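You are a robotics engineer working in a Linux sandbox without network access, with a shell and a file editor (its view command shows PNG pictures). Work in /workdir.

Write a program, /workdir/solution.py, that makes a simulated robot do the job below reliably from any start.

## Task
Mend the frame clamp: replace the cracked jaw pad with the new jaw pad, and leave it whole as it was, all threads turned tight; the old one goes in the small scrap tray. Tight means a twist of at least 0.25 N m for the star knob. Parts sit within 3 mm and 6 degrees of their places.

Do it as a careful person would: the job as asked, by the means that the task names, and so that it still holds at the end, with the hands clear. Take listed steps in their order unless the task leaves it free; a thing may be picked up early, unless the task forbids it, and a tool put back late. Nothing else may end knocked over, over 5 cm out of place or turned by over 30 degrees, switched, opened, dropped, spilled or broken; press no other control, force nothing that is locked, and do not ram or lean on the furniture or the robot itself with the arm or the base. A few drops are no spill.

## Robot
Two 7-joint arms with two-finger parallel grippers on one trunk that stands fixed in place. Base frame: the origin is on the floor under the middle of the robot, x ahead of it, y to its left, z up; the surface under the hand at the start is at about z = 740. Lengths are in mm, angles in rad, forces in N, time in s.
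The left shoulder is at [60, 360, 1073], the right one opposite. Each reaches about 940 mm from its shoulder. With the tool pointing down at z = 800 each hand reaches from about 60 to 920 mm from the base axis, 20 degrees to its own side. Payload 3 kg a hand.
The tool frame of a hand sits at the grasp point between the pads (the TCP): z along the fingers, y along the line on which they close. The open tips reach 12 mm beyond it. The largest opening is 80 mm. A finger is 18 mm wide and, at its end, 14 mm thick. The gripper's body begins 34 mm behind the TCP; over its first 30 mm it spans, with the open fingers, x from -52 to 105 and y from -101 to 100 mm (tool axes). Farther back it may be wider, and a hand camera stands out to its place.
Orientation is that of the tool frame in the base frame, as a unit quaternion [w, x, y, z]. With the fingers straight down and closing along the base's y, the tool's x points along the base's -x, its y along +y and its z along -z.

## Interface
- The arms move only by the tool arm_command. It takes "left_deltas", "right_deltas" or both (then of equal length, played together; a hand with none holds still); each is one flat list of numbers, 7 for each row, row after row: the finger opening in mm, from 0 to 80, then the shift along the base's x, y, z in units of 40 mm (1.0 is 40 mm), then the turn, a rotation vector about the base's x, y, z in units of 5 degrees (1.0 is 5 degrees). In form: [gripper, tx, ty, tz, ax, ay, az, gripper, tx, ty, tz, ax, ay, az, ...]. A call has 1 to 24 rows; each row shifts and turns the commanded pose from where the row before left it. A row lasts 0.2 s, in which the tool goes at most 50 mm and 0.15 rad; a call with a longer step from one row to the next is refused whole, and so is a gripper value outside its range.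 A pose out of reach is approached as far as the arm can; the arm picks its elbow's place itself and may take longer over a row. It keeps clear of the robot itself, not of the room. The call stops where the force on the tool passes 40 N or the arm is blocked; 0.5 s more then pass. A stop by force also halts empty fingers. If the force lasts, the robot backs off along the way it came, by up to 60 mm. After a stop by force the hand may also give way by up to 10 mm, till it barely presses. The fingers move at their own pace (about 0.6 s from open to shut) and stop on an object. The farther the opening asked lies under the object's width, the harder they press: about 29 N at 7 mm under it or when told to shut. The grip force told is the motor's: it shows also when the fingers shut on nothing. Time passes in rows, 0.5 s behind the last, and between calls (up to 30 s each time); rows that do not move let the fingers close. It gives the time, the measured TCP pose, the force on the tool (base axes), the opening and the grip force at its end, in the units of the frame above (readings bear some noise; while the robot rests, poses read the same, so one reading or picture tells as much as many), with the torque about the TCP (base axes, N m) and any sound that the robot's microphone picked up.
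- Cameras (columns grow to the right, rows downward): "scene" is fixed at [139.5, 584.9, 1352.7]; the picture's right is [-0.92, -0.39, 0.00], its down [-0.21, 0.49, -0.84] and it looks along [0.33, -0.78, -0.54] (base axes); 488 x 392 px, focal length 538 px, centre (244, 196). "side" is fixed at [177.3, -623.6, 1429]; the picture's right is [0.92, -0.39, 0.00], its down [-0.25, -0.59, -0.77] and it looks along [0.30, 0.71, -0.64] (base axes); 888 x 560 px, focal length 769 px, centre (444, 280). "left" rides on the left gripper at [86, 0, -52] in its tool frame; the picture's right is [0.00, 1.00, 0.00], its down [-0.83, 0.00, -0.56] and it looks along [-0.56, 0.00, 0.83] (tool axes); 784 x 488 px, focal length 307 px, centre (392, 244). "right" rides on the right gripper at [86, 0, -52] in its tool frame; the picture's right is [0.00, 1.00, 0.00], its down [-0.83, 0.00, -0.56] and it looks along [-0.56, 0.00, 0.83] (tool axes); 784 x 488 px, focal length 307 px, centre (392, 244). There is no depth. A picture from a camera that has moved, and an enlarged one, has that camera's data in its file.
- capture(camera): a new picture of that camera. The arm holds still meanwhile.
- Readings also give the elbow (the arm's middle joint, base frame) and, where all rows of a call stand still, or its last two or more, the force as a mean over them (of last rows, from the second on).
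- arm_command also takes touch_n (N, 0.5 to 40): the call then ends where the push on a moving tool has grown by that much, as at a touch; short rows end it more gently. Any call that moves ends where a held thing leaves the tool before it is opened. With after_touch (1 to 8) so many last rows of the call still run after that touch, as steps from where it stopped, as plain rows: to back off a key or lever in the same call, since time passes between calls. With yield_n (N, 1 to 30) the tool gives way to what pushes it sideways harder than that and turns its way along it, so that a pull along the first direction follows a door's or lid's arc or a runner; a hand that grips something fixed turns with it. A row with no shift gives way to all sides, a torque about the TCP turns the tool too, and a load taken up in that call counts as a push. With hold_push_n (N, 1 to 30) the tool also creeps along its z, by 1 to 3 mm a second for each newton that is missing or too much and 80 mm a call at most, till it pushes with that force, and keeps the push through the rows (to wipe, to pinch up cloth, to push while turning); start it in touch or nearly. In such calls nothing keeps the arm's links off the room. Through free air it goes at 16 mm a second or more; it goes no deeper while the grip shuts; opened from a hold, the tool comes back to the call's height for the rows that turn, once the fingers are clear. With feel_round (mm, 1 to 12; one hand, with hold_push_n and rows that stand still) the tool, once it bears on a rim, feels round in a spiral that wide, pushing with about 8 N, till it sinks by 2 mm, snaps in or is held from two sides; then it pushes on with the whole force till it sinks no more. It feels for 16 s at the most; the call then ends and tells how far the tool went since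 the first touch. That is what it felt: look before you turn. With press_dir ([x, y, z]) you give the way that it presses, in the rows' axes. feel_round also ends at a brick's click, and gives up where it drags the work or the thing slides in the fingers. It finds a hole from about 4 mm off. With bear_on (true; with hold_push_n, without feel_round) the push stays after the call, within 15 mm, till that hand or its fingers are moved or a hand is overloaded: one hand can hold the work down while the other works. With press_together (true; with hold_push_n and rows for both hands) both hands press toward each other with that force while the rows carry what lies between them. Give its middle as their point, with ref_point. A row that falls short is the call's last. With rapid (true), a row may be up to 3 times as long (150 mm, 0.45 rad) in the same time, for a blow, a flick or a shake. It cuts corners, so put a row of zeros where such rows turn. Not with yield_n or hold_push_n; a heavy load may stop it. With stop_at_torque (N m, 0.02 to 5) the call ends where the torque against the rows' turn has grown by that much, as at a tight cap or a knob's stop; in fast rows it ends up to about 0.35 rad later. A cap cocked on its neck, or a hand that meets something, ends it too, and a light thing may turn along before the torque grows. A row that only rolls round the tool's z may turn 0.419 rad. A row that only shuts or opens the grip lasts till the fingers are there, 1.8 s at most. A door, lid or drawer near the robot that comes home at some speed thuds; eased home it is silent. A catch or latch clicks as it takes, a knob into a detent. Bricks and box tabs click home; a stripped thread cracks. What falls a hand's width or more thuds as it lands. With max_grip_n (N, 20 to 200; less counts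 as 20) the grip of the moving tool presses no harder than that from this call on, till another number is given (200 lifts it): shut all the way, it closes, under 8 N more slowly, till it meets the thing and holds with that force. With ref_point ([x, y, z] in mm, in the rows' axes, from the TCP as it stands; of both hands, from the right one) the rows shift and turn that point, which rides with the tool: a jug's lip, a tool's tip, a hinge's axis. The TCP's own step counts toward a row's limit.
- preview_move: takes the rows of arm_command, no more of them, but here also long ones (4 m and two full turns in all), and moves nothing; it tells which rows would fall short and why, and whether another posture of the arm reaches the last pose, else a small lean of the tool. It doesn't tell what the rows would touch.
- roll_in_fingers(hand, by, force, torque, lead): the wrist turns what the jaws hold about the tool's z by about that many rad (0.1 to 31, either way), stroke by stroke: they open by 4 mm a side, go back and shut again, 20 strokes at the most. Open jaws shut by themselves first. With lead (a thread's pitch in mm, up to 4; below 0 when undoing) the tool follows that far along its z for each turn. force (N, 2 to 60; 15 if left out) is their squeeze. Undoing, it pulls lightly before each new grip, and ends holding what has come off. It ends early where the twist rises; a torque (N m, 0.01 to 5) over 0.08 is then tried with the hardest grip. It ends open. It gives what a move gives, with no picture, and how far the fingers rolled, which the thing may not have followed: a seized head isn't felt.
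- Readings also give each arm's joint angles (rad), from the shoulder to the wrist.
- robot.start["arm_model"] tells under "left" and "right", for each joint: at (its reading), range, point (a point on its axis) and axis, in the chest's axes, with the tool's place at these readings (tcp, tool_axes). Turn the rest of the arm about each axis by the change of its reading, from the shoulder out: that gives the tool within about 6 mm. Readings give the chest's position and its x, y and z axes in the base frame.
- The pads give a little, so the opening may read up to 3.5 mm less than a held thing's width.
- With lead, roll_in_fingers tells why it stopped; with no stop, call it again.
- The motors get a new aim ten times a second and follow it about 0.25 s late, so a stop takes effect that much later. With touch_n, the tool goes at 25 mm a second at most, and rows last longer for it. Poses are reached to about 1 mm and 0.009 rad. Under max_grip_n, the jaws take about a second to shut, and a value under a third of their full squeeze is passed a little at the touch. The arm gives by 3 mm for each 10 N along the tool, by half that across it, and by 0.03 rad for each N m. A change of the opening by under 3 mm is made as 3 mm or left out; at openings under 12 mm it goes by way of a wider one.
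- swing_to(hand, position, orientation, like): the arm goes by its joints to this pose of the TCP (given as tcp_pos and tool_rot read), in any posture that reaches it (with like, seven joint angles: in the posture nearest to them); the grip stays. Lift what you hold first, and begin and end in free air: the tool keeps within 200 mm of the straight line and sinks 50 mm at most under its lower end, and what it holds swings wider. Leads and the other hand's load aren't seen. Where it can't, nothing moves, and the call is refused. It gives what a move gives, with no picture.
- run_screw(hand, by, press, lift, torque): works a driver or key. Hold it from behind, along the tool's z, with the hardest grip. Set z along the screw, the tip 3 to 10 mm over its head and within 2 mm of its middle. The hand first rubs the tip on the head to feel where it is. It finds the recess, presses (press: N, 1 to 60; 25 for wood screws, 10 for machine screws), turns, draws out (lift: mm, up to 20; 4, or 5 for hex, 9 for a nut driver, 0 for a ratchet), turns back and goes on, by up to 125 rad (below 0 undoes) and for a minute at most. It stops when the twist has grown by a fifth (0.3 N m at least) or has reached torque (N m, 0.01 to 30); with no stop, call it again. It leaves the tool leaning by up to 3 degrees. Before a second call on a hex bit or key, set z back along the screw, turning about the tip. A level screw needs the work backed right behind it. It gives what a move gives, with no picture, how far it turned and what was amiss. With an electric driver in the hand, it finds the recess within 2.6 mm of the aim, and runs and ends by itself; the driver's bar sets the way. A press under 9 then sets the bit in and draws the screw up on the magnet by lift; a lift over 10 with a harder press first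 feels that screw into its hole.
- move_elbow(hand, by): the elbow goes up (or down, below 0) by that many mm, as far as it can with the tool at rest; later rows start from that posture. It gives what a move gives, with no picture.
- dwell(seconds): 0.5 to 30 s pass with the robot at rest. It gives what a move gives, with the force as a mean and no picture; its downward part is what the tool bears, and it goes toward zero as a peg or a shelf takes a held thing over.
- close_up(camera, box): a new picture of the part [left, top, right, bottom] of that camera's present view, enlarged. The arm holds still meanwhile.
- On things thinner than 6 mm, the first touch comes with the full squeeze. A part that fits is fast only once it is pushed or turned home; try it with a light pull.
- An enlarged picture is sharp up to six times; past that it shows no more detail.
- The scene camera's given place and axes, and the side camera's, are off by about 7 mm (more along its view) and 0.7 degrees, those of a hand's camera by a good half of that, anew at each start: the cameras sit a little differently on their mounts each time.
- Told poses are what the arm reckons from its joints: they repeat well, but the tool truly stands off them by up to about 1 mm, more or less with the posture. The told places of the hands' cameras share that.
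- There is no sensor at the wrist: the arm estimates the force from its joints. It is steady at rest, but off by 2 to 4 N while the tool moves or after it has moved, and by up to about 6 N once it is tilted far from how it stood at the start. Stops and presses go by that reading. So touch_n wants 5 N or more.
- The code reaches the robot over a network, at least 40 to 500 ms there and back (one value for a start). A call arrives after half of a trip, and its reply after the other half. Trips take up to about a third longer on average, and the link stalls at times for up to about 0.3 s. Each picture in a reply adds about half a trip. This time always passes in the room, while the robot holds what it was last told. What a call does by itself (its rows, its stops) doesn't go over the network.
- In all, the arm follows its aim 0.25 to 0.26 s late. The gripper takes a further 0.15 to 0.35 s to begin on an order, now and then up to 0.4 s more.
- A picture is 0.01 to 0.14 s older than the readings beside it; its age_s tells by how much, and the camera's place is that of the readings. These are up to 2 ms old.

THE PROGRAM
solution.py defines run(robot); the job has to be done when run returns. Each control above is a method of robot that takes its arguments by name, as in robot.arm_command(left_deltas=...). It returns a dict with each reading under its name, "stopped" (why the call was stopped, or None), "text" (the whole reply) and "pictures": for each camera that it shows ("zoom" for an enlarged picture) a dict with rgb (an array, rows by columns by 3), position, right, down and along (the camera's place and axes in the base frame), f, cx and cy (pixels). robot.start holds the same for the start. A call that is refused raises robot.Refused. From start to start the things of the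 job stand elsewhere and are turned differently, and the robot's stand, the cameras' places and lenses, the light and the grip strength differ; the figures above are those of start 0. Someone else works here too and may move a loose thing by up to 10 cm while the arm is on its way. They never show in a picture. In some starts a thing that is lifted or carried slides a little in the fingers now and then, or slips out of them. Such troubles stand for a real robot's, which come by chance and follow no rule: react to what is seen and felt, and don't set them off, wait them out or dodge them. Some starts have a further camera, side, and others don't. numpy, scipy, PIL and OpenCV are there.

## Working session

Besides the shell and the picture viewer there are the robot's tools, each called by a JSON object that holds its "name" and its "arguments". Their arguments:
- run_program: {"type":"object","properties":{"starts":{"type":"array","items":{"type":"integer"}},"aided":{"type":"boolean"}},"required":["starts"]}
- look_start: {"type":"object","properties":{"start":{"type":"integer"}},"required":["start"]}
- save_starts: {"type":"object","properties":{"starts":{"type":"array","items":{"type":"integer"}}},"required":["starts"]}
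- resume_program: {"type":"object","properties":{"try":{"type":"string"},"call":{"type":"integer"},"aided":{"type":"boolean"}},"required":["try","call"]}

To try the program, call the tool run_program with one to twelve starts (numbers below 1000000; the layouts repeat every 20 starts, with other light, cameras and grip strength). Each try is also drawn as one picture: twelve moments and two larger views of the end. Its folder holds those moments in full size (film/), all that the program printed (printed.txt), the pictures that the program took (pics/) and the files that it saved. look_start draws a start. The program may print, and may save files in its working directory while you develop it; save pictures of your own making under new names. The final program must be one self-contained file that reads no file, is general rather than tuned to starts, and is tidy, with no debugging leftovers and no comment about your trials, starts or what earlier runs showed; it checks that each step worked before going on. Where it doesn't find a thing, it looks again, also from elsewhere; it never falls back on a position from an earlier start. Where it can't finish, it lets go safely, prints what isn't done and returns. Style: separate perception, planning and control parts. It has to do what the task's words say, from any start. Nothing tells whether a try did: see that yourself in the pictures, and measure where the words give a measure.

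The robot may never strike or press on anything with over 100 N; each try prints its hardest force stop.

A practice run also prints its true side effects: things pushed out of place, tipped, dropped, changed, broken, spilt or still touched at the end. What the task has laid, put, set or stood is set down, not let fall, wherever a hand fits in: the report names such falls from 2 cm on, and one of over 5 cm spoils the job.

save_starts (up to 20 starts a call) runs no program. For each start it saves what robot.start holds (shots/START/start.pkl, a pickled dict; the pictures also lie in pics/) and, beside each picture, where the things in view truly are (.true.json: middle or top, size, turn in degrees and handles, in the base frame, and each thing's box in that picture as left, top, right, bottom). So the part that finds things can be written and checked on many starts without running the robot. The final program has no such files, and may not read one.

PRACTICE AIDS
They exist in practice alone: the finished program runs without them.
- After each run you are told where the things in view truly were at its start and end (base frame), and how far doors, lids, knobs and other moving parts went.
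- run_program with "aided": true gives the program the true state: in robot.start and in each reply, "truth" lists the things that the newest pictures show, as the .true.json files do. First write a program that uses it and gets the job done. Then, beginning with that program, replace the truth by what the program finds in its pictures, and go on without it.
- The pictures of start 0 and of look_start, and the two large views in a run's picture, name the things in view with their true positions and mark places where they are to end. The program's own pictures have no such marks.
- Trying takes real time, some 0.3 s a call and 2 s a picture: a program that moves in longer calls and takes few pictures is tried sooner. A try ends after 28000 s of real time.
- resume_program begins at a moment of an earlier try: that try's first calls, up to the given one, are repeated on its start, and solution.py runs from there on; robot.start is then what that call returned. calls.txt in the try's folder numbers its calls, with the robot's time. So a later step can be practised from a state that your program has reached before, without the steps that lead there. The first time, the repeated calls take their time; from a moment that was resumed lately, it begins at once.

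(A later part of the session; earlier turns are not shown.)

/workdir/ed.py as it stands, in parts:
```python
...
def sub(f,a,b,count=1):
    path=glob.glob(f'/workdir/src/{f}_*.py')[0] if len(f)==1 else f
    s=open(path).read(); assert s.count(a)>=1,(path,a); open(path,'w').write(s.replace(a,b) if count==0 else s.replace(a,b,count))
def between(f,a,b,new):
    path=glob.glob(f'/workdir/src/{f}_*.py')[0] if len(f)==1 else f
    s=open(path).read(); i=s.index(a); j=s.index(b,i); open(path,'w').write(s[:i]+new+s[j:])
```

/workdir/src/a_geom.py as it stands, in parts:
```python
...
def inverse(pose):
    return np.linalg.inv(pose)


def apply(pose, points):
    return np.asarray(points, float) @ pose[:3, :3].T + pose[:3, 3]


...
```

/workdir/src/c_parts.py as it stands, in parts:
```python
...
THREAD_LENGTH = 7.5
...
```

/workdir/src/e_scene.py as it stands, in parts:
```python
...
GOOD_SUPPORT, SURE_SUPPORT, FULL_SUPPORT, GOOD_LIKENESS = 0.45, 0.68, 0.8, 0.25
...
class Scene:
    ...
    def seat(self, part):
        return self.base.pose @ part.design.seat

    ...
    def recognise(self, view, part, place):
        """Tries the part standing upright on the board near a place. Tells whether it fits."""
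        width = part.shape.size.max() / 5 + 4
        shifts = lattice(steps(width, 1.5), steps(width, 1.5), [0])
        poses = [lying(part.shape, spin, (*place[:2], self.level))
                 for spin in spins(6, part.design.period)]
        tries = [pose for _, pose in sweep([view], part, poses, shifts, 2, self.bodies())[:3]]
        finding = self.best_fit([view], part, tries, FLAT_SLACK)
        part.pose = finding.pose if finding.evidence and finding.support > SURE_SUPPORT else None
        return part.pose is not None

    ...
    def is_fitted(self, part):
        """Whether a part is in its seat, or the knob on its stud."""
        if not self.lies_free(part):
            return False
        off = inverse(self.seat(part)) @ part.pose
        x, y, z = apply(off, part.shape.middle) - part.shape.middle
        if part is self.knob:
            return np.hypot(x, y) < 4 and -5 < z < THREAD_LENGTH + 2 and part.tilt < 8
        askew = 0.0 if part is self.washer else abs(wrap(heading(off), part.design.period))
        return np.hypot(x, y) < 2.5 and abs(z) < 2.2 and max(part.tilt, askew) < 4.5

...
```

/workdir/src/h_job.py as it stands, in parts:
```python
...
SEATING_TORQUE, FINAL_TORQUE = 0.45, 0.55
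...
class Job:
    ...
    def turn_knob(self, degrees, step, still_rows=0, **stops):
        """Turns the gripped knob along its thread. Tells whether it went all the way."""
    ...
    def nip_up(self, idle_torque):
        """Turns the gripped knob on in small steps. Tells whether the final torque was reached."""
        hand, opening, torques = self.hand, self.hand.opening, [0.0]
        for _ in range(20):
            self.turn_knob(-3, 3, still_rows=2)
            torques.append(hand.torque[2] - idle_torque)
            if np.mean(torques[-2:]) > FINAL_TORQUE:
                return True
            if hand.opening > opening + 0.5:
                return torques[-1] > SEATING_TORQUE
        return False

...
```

```bash
cd /workdir && cat src/b_models.py src/d_percep.py; cat devhook.py summ.py ed.py build.sh
```

```text
# ================================================================ models

class Shape:
    """A surface as triangles, and points along its edges.

    A row of `edges` holds the point, the edge's direction, the normals of the
    two faces that meet there, the length it stands for, the radius by which the
    edge is rounded, and whether it shows also where it is no outline.
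    """

    SPACING = 1.5

    def __init__(self, triangles, edges):
        self.triangles = np.asarray(triangles, float).reshape(-1, 3, 3)
        self.edges = np.asarray(edges, float).reshape(-1, 15)
        self.points = self.edges[:, :3]
        self.middle = (self.points.min(0) + self.points.max(0)) / 2
        self.size = np.ptp(self.points, axis=0)

    def __add__(self, other):
        return Shape(np.concatenate([self.triangles, other.triangles]),
                     np.concatenate([self.edges, other.edges]))

    def placed(self, pose):
        edges = self.edges.copy()
        edges[:, :3] = apply(pose, edges[:, :3])
        for column in (3, 6, 9):
            edges[:, column:column + 3] = edges[:, column:column + 3] @ pose[:3, :3].T
        return Shape(apply(pose, self.triangles), edges)

    def without_edges(self, where):
        return Shape(self.triangles, self.edges[~where(*self.edges[:, :3].T)])

    @classmethod
    def edge_rows(cls, a, b, normal_a, normal_b, radius, sharp):
        length = np.linalg.norm(b - a)
        if length < 1e-6:
            return []
        count = int(np.ceil(length / cls.SPACING))
        return [[*(a + (b - a) * (i + 0.5) / count), *((b - a) / length),
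                 *normal_a, *normal_b, length / count, radius, sharp] for i in range(count)]


def loft(rings, radius=0.0, caps=True, sharp_from=35.0):
    """A solid through closed rings that run anticlockwise and follow each other along z."""
    rings = np.asarray(rings, float)
    ahead = np.roll(rings, -1, axis=1)
    normals = unit(np.cross(ahead[1:] - rings[:-1], rings[1:] - ahead[:-1]))
    triangles = [np.stack([rings[:-1], ahead[:-1], ahead[1:]], 2).reshape(-1, 3, 3),
                 np.stack([rings[:-1], ahead[1:], rings[1:]], 2).reshape(-1, 3, 3)]
    if caps:
        middles = np.broadcast_to(rings.mean(1, keepdims=True), rings.shape)
        triangles += [np.stack([middles[0], ahead[0], rings[0]], 1),
                      np.stack([middles[-1], rings[-1], ahead[-1]], 1)]
        up = np.broadcast_to(UP, normals[:1].shape)
        bands = np.concatenate([-up, normals, up])
    else:
        bands = np.concatenate([normals[-1:], normals])
    edges = []

    def add(a, b, normal_a, normal_b):
        sharp = dot(normal_a, normal_b) < np.cos(np.radians(sharp_from))
        edges.extend(Shape.edge_rows(a, b, normal_a, normal_b, radius * sharp, sharp))

    for i, k in np.ndindex(len(bands) - 1, rings.shape[1]):
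        add(rings[i, k], ahead[i, k], bands[i, k], bands[i + 1, k])
    for i, k in np.ndindex(normals.shape[:2]):
        add(rings[i, k], rings[i + 1, k], normals[i, k - 1], normals[i, k])
    return Shape(np.concatenate(triangles), edges)


def marking(points, normal, closed=False):
    """A line that lies on a face with this normal."""
    points, normal = np.asarray(points, float), unit(np.asarray(normal, float))
    ends = np.roll(points, -1, axis=0) if closed else points[1:]
    return Shape([], [row for a, b in zip(points, ends)
                      for row in Shape.edge_rows(a, b, normal, normal, 0.0, True)])


def ring(radius, z, x=0.0, count=40):
    angle = np.linspace(0, 2 * np.pi, count, endpoint=False)
    return np.stack([x + radius * np.cos(angle), radius * np.sin(angle), np.full(count, z)], 1)


def turned(profile, x=0.0, count=40, **options):
    return loft([ring(radius, z, x, count) for radius, z in profile], **options)


def oblong(x0, x1, y0, y1, z, corner=0.0):
    arc = np.linspace(0, 90, 7 if corner else 1)
    centres = [(x1 - corner, y1 - corner), (x0 + corner, y1 - corner),
               (x0 + corner, y0 + corner), (x1 - corner, y0 + corner)]
    return [(x + corner * np.cos(a), y + corner * np.sin(a), z)
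            for i, (x, y) in enumerate(centres) for a in np.radians(90 * i + arc)]


def block(x0, x1, y0, y1, z0, z1, radius=0.0, corner=0.0):
    return loft([oblong(x0, x1, y0, y1, z, corner) for z in (z0, z1)], radius)


def joined(shapes):
    return sum(shapes[1:], shapes[0])


# ============================================================ perception

FAINT_EDGE = 7.0
EDGE_SPREAD = 0.8

# How far a fit may move something: along x, y, z (mm), then about them (degrees).
MOUNT_SLACK = (3, 3, 3, 0.6, 0.6, 0.6)
ARM_SLACK = (0.3, 0.3, 0.3, 0.04, 0.04, 0.04)


class Body:
    """A shape at a pose in the base frame, or in the tool frame if it rides with the hand."""

    def __init__(self, shape, pose=None, in_hand=False):
        self.shape, self.pose, self.in_hand = shape, pose, in_hand

    @property
    def middle(self):
        return apply(self.pose, self.shape.middle)

    @property
    def points(self):
        return apply(self.pose, self.shape.points)


class Camera:
    """Where a hand's camera sits relative to its told place, and how the board looks to it."""

    def __init__(self):
        self.correction = np.eye(4)
        self.wood = np.array([5.0, 0.2, 0.27])


class View:
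    """A picture of a hand's camera, with the fingers' opening at that moment."""

    def __init__(self, picture, camera, opening):
        self.rgb = picture["rgb"]
        self.size = np.array(self.rgb.shape[1::-1])
        self.f, self.centre = picture["f"], np.array([picture["cx"], picture["cy"]]) - 0.5
        axes = np.stack([picture[k] for k in ("right", "down", "along")], 1)
        self.told = shift(*picture["position"])
        self.told[:3, :3] = Rotation.from_matrix(axes).as_matrix()
        self.camera, self.opening, self.tool = camera, opening, self.told @ inverse(MOUNT)
        self.fingers = [Body(FINGER, turn("z", side) @ shift(y=opening / 2), True) for side in (0, 180)]
        self.drift = np.eye(4)
        self.grain = max(0.8, 0.45 * self.f / HAND_FOCAL)
        self.image = cv2.GaussianBlur(np.sqrt(self.rgb.astype(np.float32) + 4) * 16, (0, 0), 0.8)

    def pose(self, in_hand=False):
        """The camera's pose in the base frame, or in the tool frame."""
        if in_hand:
            return MOUNT @ self.camera.correction
        return self.told @ self.drift @ self.camera.correction

    def seen(self, body):
        """A body's pose in the camera's frame."""
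        return inverse(self.pose(body.in_hand)) @ body.pose

    def pixels(self, points):
        return self.centre + self.f * points[..., :2] / np.maximum(points[..., 2:], 1.0)

    def shows(self, pixels, margin=3):
        return np.all((pixels > margin) & (pixels < self.size - 1 - margin), axis=-1)

    def on_level(self, pixel, z):
        """The point at height z that a pixel shows."""
        pose = self.pose()
        ray = pose[:3, :3] @ np.append((np.asarray(pixel) - self.centre) / self.f, 1.0)
        return pose[:3, 3] + ray * (z - pose[2, 3]) / min(ray[2], -0.05)

    def project(self, points):
        return self.pixels(apply(inverse(self.pose()), points))

    def scale_at(self, point, in_hand=False):
        """Pixels for each mm at a point."""
        return self.f / max(apply(inverse(self.pose(in_hand)), point)[2], 1.0)

    def silhouette(self, bodies):
        mask = np.zeros(self.rgb.shape[:2], np.uint8)
        triangles = covering(self, bodies)
        for corners in self.pixels(triangles[triangles[:, :, 2].min(1) > 5]).round().astype(np.int32):
            cv2.fillConvexPoly(mask, corners, 1)
        return mask.astype(bool)

    @cached_property
    def tints(self):
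        """For each pixel: log brightness, log of red over green, log of green over blue."""
        smooth = cv2.GaussianBlur(self.rgb.astype(np.float32), (0, 0), self.grain)
        red, green, blue = np.moveaxis(np.log(smooth + 8), 2, 0)
        return np.stack([green, red - green, green - blue], 2)

    @cached_property
    def slopes(self):
        """Products of the picture's gradients, and how clear an edge each pixel lies on."""
        smooth = cv2.GaussianBlur(self.image, (0, 0), 0.6 * self.grain)
        gx, gy = (cv2.Sobel(smooth, cv2.CV_32F, *order) * float(self.grain / 3) for order in ((1, 0), (0, 1)))
        xx, xy, yy = dot(gx, gx), dot(gx, gy), dot(gy, gy)
        return xx, xy, yy, (xx + yy) / (xx + yy + (1.5 * FAINT_EDGE) ** 2)

    def edge_maps(self, tolerance, mask):
        """For each of eight directions, how clear an edge there is within some pixels."""
        xx, xy, yy, clarity = self.slopes
        disc = cv2.getStructuringElement(cv2.MORPH_ELLIPSE, (2 * int(tolerance / 2) + 1,) * 2)
        maps = []
        for angle in np.arange(8) * np.pi / 8:
            c, s = float(np.cos(angle)), float(np.sin(angle))
            share = (c * c * xx + 2 * c * s * xy + s * s * yy) / (xx + yy + 1e-3)
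            maps.append(cv2.GaussianBlur(cv2.dilate(mask * clarity * share ** 4, disc), (0, 0), tolerance / 2))
        return np.stack(maps)


def covering(view, bodies):
    """The triangles of these bodies that face the camera, in its frame."""
    triangles = np.concatenate([np.zeros((0, 3, 3))]
                               + [apply(view.seen(body), body.shape.triangles) for body in bodies])
    a, b, c = triangles.transpose(1, 0, 2)
    return triangles[dot(np.cross(b - a, c - a), a) < 0]


def hidden(points, triangles, clear=1.2):
    """Which points lie behind one of the triangles, all in the camera's frame."""
    a, b, c = triangles.transpose(1, 0, 2)
    normals = np.cross(b - a, c - a)
    inside = (points @ np.cross(a, b).T <= 0) & (points @ np.cross(b, c).T <= 0)
    inside &= points @ np.cross(c, a).T <= 0
    i, k = np.nonzero(inside)
    share = dot(a[k], normals[k]) / np.minimum(dot(points[i], normals[k]), -1e-9)
    behind = (share > 0) & ((1 - share) * np.linalg.norm(points[i], axis=1) > clear)
    return np.bincount(i[behind], minlength=len(points)) > 0


def visible_edges(view, body, others):
    """The edge points of a body that a view shows among the others, in the camera's frame.

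    Gives the points, their directions, and the weight of each: the length
    that it stands for, halved where it is no outline.
    """
    pose = view.seen(body)
    edges = body.shape.edges
    sight = inverse(pose)[:3, 3] - edges[:, :3]
    front_a, front_b = dot(edges[:, 6:9], sight) > 0, dot(edges[:, 9:12], sight) > 0
    outline = front_a != front_b
    keep = outline | (front_a & (edges[:, 14] > 0))
    edges, sight, outline = edges[keep], unit(sight[keep]), outline[keep]
    along, radius = edges[:, 3:6], edges[:, 13:14]
    middle = unit(edges[:, 6:9] + edges[:, 9:12])
    across = np.cross(along, sight)
    length = edges[:, 12] * np.linalg.norm(across, axis=1)
    across = unit(across) * np.sign(dot(across, middle))[:, None]
    axis = edges[:, :3] - radius * middle / np.maximum(dot(middle, edges[:, 6:9]), 0.5)[:, None]
    points = apply(pose, axis + radius * np.where(outline[:, None], across, middle))
    keep = (points[:, 2] > 10) & view.shows(view.pixels(points)) & (length > 0.05)
    if len(body.shape.triangles):
        keep[keep] = ~hidden(apply(pose, edges[keep, :3]), covering(view, [body]), 2.5)
        keep[keep] = ~hidden(points[keep], covering(view, [b for b in others if b is not body] + view.fingers))
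    return points[keep], along[keep] @ pose[:3, :3].T, (length * np.where(outline, 1.0, 0.5))[keep]


def image_normals(view, points, along):
    tangent = unit(view.pixels(points + 0.1 * along) - view.pixels(points))
    return np.stack([-tangent[:, 1], tangent[:, 0]], 1)


def edge_match(view, maps, body, shifts, others):
    """The length of a body's edges that a view bears out at each shift, and their whole length."""
    points, along, weight = visible_edges(view, body, others)
    normals = image_normals(view, points, along)
    direction = np.round(np.arctan2(normals[:, 1], normals[:, 0]) * 8 / np.pi).astype(int) % 8
    pixels = view.pixels(points + (shifts @ view.pose(body.in_hand)[:3, :3])[:, None])
    u, v = np.moveaxis(np.clip(pixels.round().astype(int), 0, view.size - 1), 2, 0)
    return maps[direction, v, u] @ weight, weight.sum()


def sweep(views, body, poses, shifts, tolerance, others=(), masks=None):
    """Tries a body at each pose with each shift. Gives (score, pose) for each pose, best first.

    Edges count within `tolerance` mm and, if masks are given, only within those.
    """
    middle = apply(poses[0], body.shape.middle)
    maps = [view.edge_maps(tolerance * view.scale_at(middle, body.in_hand), mask)
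            for view, mask in zip(views, masks or itertools.repeat(True))]
    others, results = [other for other in others if other is not body], []
    for pose in poses:
        tried = Body(body.shape, pose, body.in_hand)
        matched, lengths = zip(*(edge_match(view, edges, tried, shifts, others)
                                 for view, edges in zip(views, maps)))
        scores = sum(matched) / max(sum(lengths), 25.0)
        results.append((scores.max(), shift(*shifts[scores.argmax()]) @ pose))
    return sorted(results, key=lambda result: -result[0])


def find_edges(view, points, along, reach):
    """Looks across each model edge for an edge in the picture, up to `reach` mm away.

    Gives the normal of the plane through the camera and the edge that was
    found, and how clear that edge is (0 to 1).
    """
    pixels, normal = view.pixels(points), image_normals(view, points, along)
    tangent = np.stack([normal[:, 1], -normal[:, 0]], 1)
    span = np.maximum(reach * view.f / points[:, 2], 1.5)[:, None]
    pitch = view.grain / 2
    half = int(np.ceil(span.max() / pitch)) + 3
    offsets = np.arange(-half, half + 1) * pitch
    line = pixels[:, None] + offsets[None, :, None] * normal[:, None]
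    profile = sum(cv2.remap(view.image, (line + side * view.grain * tangent[:, None]).astype(np.float32),
                            None, cv2.INTER_LINEAR, borderMode=cv2.BORDER_REPLICATE)
                  for side in (-2, -1, 0, 1, 2)) / 5
    change = np.linalg.norm(profile[:, 4:] - profile[:, :-4], axis=2)
    before, here, after = change[:, :-2], change[:, 1:-1], change[:, 2:]
    offsets = offsets[3:-3]
    peak = (here >= before) & (here > after) & (np.abs(offsets) <= span)
    merit = peak * here / (here + 3 * FAINT_EDGE) * np.exp(-0.7 * (offsets / span) ** 2)
    rows, best = np.arange(len(points)), merit.argmax(1)
    before, here, after = before[rows, best], here[rows, best], after[rows, best]
    offset = offsets[best] + pitch * 0.5 * (after - before) / np.maximum(2 * here - before - after, 1e-3)
    clarity = (merit[rows, best] > 0) * here ** 2 / (here ** 2 + FAINT_EDGE ** 2)
    found = pixels + np.clip(offset, -span[:, 0], span[:, 0])[:, None] * normal - view.centre
    return unit(np.column_stack([normal, -dot(found, normal) / view.f])), clarity


Sight = namedtuple("Sight", "view body points planes weight clarity")


def sight_edges(view, body, others, reach):
    """Pairs points on a body's edges (in its own frame) with the picture's edges near them."""
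    points, along, weight = visible_edges(view, body, others)
    planes, clarity = find_edges(view, points, along, reach) if len(points) else (points, weight)
    return Sight(view, body, apply(inverse(view.seen(body)), points), planes, weight, clarity)


def motion_rows(planes, points, frame):
    """How the distances of points from planes change as a frame that carries them moves."""
    return np.hstack([planes @ frame[:3, :3], np.cross(points - frame[:3, 3], planes) @ frame[:3, :3]])


def fit(views, slacks, others=(), reaches=(2.5, 1.5, 0.9, 0.6), gauges=()):
    """Moves each body in `slacks` until its edges lie on those in the pictures.

    `gauges` are views of the fingers; with them the camera's mount is fitted too.
    Gives each body's support: the share of its visible edges that the pictures confirm.
    """
    unknowns = dict(slacks)
    if gauges:
        unknowns[gauges[0].camera] = MOUNT_SLACK
    if len(views) > 1:
        unknowns.update({view: ARM_SLACK for view in views})
    column = {owner: 6 * i for i, owner in enumerate(unknowns)}
    sigma = np.concatenate([[*slack[:3], *np.radians(slack[3:])] for slack in unknowns.values()])
    stiffness, travelled = 1 / np.maximum(sigma, 1e-5) ** 2, np.zeros(len(sigma))
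    pairs = [(view, body) for view in views for body in slacks]
    pairs += [(view, Body(finger_marks(view.opening), np.eye(4), True)) for view in gauges]
    everything = list(dict.fromkeys([*slacks, *others]))
    for reach in reaches:
        sights = [sight_edges(view, body, everything, reach) for view, body in pairs]
        for _ in range(4):
            normal, pull = np.diag(stiffness), -stiffness * travelled
            for view, body, local, planes, weight, clarity in sights:
                points = apply(view.seen(body), local)
                miss = dot(planes, points)
                rows = np.zeros((len(points), len(sigma)))
                frame = inverse(view.pose(body.in_hand)) @ shift(*body.middle)
                by_camera = -motion_rows(planes, points, np.eye(4))
                for owner, change in ((body, motion_rows(planes, points, frame)), (view.camera, by_camera),
                                      (None if body.in_hand else view, by_camera)):
                    if owner in column:
                        rows[:, column[owner]:column[owner] + 6] = change
                trust = weight * clarity / (1 + (miss / (0.35 * reach)) ** 2) / EDGE_SPREAD ** 2
                normal += rows.T @ (rows * trust[:, None])
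                pull -= rows.T @ (trust * miss)
            step = np.linalg.solve(normal, pull)
            travelled += step
            for owner, first in column.items():
                motion = shift(*step[first:first + 3]) @ rotation(step[first + 3:first + 6])
                if isinstance(owner, Body):
                    owner.pose = about(owner.middle, motion) @ owner.pose
                elif isinstance(owner, View):
                    owner.drift = owner.drift @ motion
                else:
                    owner.correction = owner.correction @ motion
    supports = {body: support([sight for sight in sights if sight.body is body]) for body in slacks}
    if gauges:
        supports[gauges[0].camera] = support(sights[-len(gauges):])
    return supports


def support(sights):
    confirmed = 0.0
    for view, body, local, planes, weight, clarity in sights:
        points = apply(view.seen(body), local)
        close = np.abs(dot(planes, points)) < np.maximum(0.4, 0.8 * points[:, 2] / view.f)
        confirmed += np.sum(weight * clarity * close)
    return confirmed / max(sum(sight.weight.sum() for sight in sights), 25.0)


def calibrate_on_fingers(gauges):
    """Finds the camera's mount from views of the fingers. Gives the support."""
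    view, camera = gauges[-1], gauges[-1].camera
    camera.correction = np.eye(4)
    marks = Body(finger_marks(view.opening), in_hand=True)
    shifts = lattice(steps(12, 0.7), steps(12, 0.7), steps(18.5, 1.3)) @ MOUNT[:3, :3].T
    _, pose = sweep([view], marks, [np.eye(4)], shifts, 0.7)[0]
    camera.correction = inverse(MOUNT) @ inverse(pose) @ MOUNT
    return fit([], {}, reaches=(1.5, 1.2, 0.8, 0.5), gauges=gauges)[camera]




# ======== development only
import pickle as _pk, time as _t, traceback as _tb
np.set_printoptions(suppress=True,precision=2,linewidth=200)
_S=dict(n=0,truth={},time=0,job=None,views={})
def _log(*a): print(f"[{_S['time']:.0f}]",*a,flush=True)
class _Spy:
    def __init__(s,r): s.r=r; s.start=r.start; s.Refused=r.Refused; s.calls=0; s.note(r.start)
    def note(s,rep):
        for t in rep.get('truth') or []:
            o=_S['truth'].get(t['name']); j=_S['job']; h=j.held.name if j and j.held else '~'
            if o and 'centre' in t and 'centre' in o and h not in t['name'] and 'shirt' not in t['name']:
                d=np.linalg.norm(np.subtract(t['centre'],o['centre']))
                if (d>7 or abs(t.get('tilt',0)-o.get('tilt',0))>4) and t['name']!=_S.get('lastheld'): _log(f"EVENT {t['name']} {o['centre']} t{o.get('tilt')} -> {t['centre']} t{t.get('tilt')} yaw {t['yaw']}")
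            if h in t['name']: _S['lastheld']=t['name']
            elif t['name']==_S.get('lastheld'):
                _S['lastheld']=None
                if _S.get('lost'): _S['lost']=0; _log(f"EVENT landed {t['name']} {t['centre']} t{t.get('tilt')} yaw {t['yaw']}")
            _S['truth'][t['name']]=t
        _S['time']=rep.get('time_s',_S['time'])
    def __getattr__(s,k):
        f=getattr(s.r,k)
        def g(**kw):
            s.calls+=1; _S['calls']=s.calls
            rep=f(**kw); s.note(rep)
            if k=='arm_command':
                h='left' if 'left_deltas' in kw else 'right'
                ex=' | '.join(l for l in rep['text'].split('\n') if l and not l.startswith(('left_','right_','chest','time_s','truth','stopped','left joints','right joints')))[:200]
                o={a:b for a,b in kw.items() if 'deltas' not in a}
                if rep['stopped'] or 'stop_at_torque' in o or 'sound' in ex:
                    _log(f"   c{s.calls} {o} p={rep[h+'_tcp_pos']} w={rep[h+'_grip_width']} F={rep[h+'_force']} T={rep[h+'_torque']} stop={str(rep['stopped']).replace('stopped in ','').replace(' hand): the','')[:48]} {ex}")
            return rep
        return g
def _true(p):
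    for n,t in _S['truth'].items():
        if p.name in n: return t
def _cmp(p,tool=None):
    if p.pose is None: return 'None'
    P=p.pose if not p.in_hand else tool@p.pose
    m=apply(P,p.shape.middle); t=_true(p); s=f"{m} yaw {heading(P):.1f} lean {lean(P):.1f}"
    if t: s+=f" | true-est {np.array(t['centre'])-m} yaw {t['yaw']} tilt {t.get('tilt')}"
    return s
def _wrap(cls,name,after=None,before=None):
    f=getattr(cls,name)
    def g(s,*a,**k):
        if before: before(s,*a,**k)
        t=_t.process_time(); r=f(s,*a,**k); _S['dt']=_t.process_time()-t
        if after: after(s,r,*a,**k)
        return r
    setattr(cls,name,g)
_fit=fit
def fit(views,slacks,*a,**k):
    r=_fit(views,slacks,*a,**k); _S['sup']=[round(float(x),2) for x in r.values()]; return r
def _pic(view,bodies,tag):
    im=view.rgb[:,:,::-1].copy()
    bodies=[b for b in bodies if b.pose is not None]
    for b in bodies:
        for u,v in view.pixels(visible_edges(view,b,bodies)[0]): cv2.circle(im,(int(u*16),int(v*16)),12,(255,0,255),-1,cv2.LINE_AA,4)
    cv2.putText(im,f"{view.n} {tag}",(3,20),0,0.7,(0,255,255),2); cv2.imwrite(f"o{view.n:03d}.jpg",im,[1,85])
def _looked(h,v,*a,**k):
    _S['n']+=1; v.n=_S['n']; sc=_S['job'].scene
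    _pk.dump(dict(pic=dict(rgb=v.rgb,f=v.f,cx=v.centre[0]+.5,cy=v.centre[1]+.5,position=v.told[:3,3],right=v.told[:3,0],down=v.told[:3,1],along=v.told[:3,2]),opening=v.opening,corr=v.camera.correction,wood=v.camera.wood,
      level=sc.level,base=sc.base.pose,board=np.packbits(sc.board),parts={p.name:(p.pose,p.in_hand) for p in sc.parts+[sc.tray]},bare=np.packbits(sc.bare),truth=dict(_S['truth'])),open(f"v{v.n:03d}.pkl",'wb'))
_wrap(Hand,'look',_looked)
def _conf(s,r,view,p,*a):
    _log(f"  v{view.n} confirm {p.name} {r} sup {_S['sup']} like {s.likeness(view,p) if r else -1:.2f} {_cmp(p)}"); _pic(view,s.bodies(),p.name)
_wrap(Scene,'confirm',_conf)
def _rec(s,r,view,p,place):
    _log(f"  v{view.n} recognise {p.name} at {place} {r} {_cmp(p)} cpu {_S['dt']:.1f}"); _pic(view,s.bodies(),'rec '+p.name)
_wrap(Scene,'recognise',_rec)
def _exa(s,r,views,p,place):
    _log(f"EVENT v{views[0].n}-{views[-1].n} examine {p.name} at {place} {r} sup {_S['sup']} {_cmp(p)} cpu {_S['dt']:.1f}")
    for v in views: _pic(v,s.bodies(),'exa '+p.name)
_wrap(Scene,'examine',_exa)
_wrap(Scene,'refit_clamp',lambda s,r,view:_log(f"  v{view.n} base {r:.2f} {s.base.pose[:3,3]} {heading(s.base.pose):.2f}"))
_wrap(Scene,'measure_clamp',lambda s,r,*a:_log(f"  clamp {r} {_S['sup']} {s.base.pose[:3,3]} {heading(s.base.pose):.2f}"))
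def _held(r,view,p,pinch):
    if r is None: _log(f"  v{view.n} held {p.name} FAILED {_S['sup']}"); _pic(view,[p],'held?'); return
    b=Part(p.name,p.design,p.colour); b.pose=r; b.in_hand=True
    if np.linalg.norm(b.middle-p.middle)>3 or twist_between(r,p.pose)>4: _log(f"EVENT slide {p.name} {b.middle-p.middle} {np.degrees(rotation_vector(r@inverse(p.pose)))}")
    _log(f"  v{view.n} held {p.name} sup {_S['sup']} w {view.opening} change {b.middle-p.middle} rot {np.degrees(rotation_vector(r@inverse(p.pose)))} {_cmp(b,view.tool)}"); _pic(view,[b],'held')
_fh=fit_held
def fit_held(view,p,pinch,may_have_slid):
    r=_fh(view,p,pinch,may_have_slid); _held(r,view,p,pinch); return r
for _n in 'take put search unscrew tighten insert recover start_thread finish turn_over set_down_anyhow review'.split():
    _wrap(Job,_n,before=lambda s,*a,_n=_n:_log(f"== {_n}",*[getattr(x,'name',x) for x in a],f"(after call {_S.get('calls',0)})"))
_wrap(Job,'choose_grip',lambda s,r,*a:_log(f"  grip {r[0].side} {r[1].tool[:3,3]} yaw {r[0].reach.yaw(r[1].tool):.0f} tilt {180-lean(r[1].tool):.0f} open {r[1].opening:.0f} cost {r[1].cost:.1f} cpu {_S['dt']:.1f}"))
_wrap(Hand,'lower',lambda s,r,tool,*a,**k:_log(f"  lower to {tool[:3,3]} yaw {s.reach.yaw(tool):.0f} tilt {180-lean(tool):.1f} short {r:.2f} off {(s.pose-tool)[:2,3]} F {s.force}"))
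_wrap(Job,'knob_is_free',lambda s,r:_log(f"  free {r} z {s.hand.pose[2,3]:.1f} F {s.hand.force}"))
_wrap(Job,'nip_up',lambda s,r,idle:_log(f"  nip {r} idle {idle} T {s.hand.torque[2]-idle:.2f} w {s.hand.opening} rise {s.scene.knob_rise():.2f}"))
_wrap(Job,'choose_put',lambda s,r,p,k:_log(f"  put plan {k}->{r[0]}"+(f" {r[1].tool[:3,3]} tilt {180-lean(r[1].tool):.0f} part tilt {p.tilt_at(r[1].tool@p.pose):.0f}" if r[1] else '')+f" cpu {_S['dt']:.1f}"))
def _lost(s): _S['lost']=1; _log(f"EVENT lost {s.held.name} at {s.hand.pose[:3,3]} w {s.hand.opening}")
_wrap(Job,'forget_load',before=_lost)
_run=run
_init=Job.__init__
def _i(s,r): _S['job']=s; _init(s,r)
Job.__init__=_i
def run(robot):
    import sys,io
    out=sys.stdout
    with open('log.txt','w') as f:
        sys.stdout=f
        try: _run(_Spy(robot))
        except Exception: _tb.print_exc(file=f)
        finally: sys.stdout=out
    print(''.join(l for l in open('log.txt') if not l.startswith('['))[-900:])
import sys,glob,re
for d in sorted(glob.glob(f'runs/{int(sys.argv[1]):03d}_start*'),key=lambda x:int(x.split('start')[1])):
    print('##',d)
    for l in open(d+'/log.txt'):
        if not l.startswith('[') or 'EVENT' in l or 'FAILED' in l or ' False sup' in l or 'sound' in l or 'left the tool' in l: print('  ',l.rstrip()[:int(sys.argv[2]) if len(sys.argv)>2 else 170])
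import glob
def sub(f,a,b,count=1):
    path=glob.glob(f'/workdir/src/{f}_*.py')[0] if len(f)==1 else f
    s=open(path).read(); assert s.count(a)>=1,(path,a); open(path,'w').write(s.replace(a,b) if count==0 else s.replace(a,b,count))
def between(f,a,b,new):
    path=glob.glob(f'/workdir/src/{f}_*.py')[0] if len(f)==1 else f
    s=open(path).read(); i=s.index(a); j=s.index(b,i); open(path,'w').write(s[:i]+new+s[j:])
#!/bin/bash
cd /workdir; cat src/[a-z]_*.py > solution.py
[ "$1" = dev ] && cat devhook.py $2 >> solution.py
python3 -c "import solution" && wc -l solution.py
```

```bash
cd /workdir && cat > /tmp/e1.py <<'EOF'
from ed import *
sub('e','''        part.pose = finding.pose if finding.evidence and finding.support > SURE_SUPPORT else None
''','''        enough = GOOD_SUPPORT if part is self.tray else SURE_SUPPORT
        part.pose = finding.pose if finding.evidence and finding.support > enough else None
''')
between('e','''        off = inverse(self.seat(part)) @ part.pose
        x, y, z = apply(off''','''        askew = 0.0''','''        off = inverse(self.seat(part)) @ part.pose
        if part is self.knob:
            x, y, z = off[:3, 3]
            return np.hypot(x, y) < 9 and -6 < z < THREAD_LENGTH + 5 and part.tilt < 15
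        x, y, z = apply(off, part.shape.middle) - part.shape.middle
''')
sub('h','''        for _ in range(20):
            self.turn_knob(-3, 3, still_rows=2)
            torques.append(hand.torque[2] - idle_torque)
            if np.mean(torques[-2:]) > FINAL_TORQUE:
''','''        for _ in range(24):
            self.turn_knob(-2.5, 2.5, still_rows=2)
            torques.append(hand.torque[2] - idle_torque)
            if np.mean(torques[-2:]) > FINAL_TORQUE or torques[-1] > FINAL_TORQUE + 0.1:
''')
EOF
PYTHONPATH=. python3 /tmp/e1.py && sed -n '/def is_fitted/,/def on_clamp/p' src/e_scene.py && ./build.sh dev
```

```text
    def is_fitted(self, part):
        """Whether a part is in its seat, or the knob on its stud."""
        if not self.lies_free(part):
            return False
        off = inverse(self.seat(part)) @ part.pose
        if part is self.knob:
            x, y, z = off[:3, 3]
            return np.hypot(x, y) < 9 and -6 < z < THREAD_LENGTH + 5 and part.tilt < 15
        x, y, z = apply(off, part.shape.middle) - part.shape.middle
        askew = 0.0 if part is self.washer else abs(wrap(heading(off), part.design.period))
        return np.hypot(x, y) < 2.5 and abs(z) < 2.2 and max(part.tilt, askew) < 4.5

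    def on_clamp(self, part):
2193 solution.py
```

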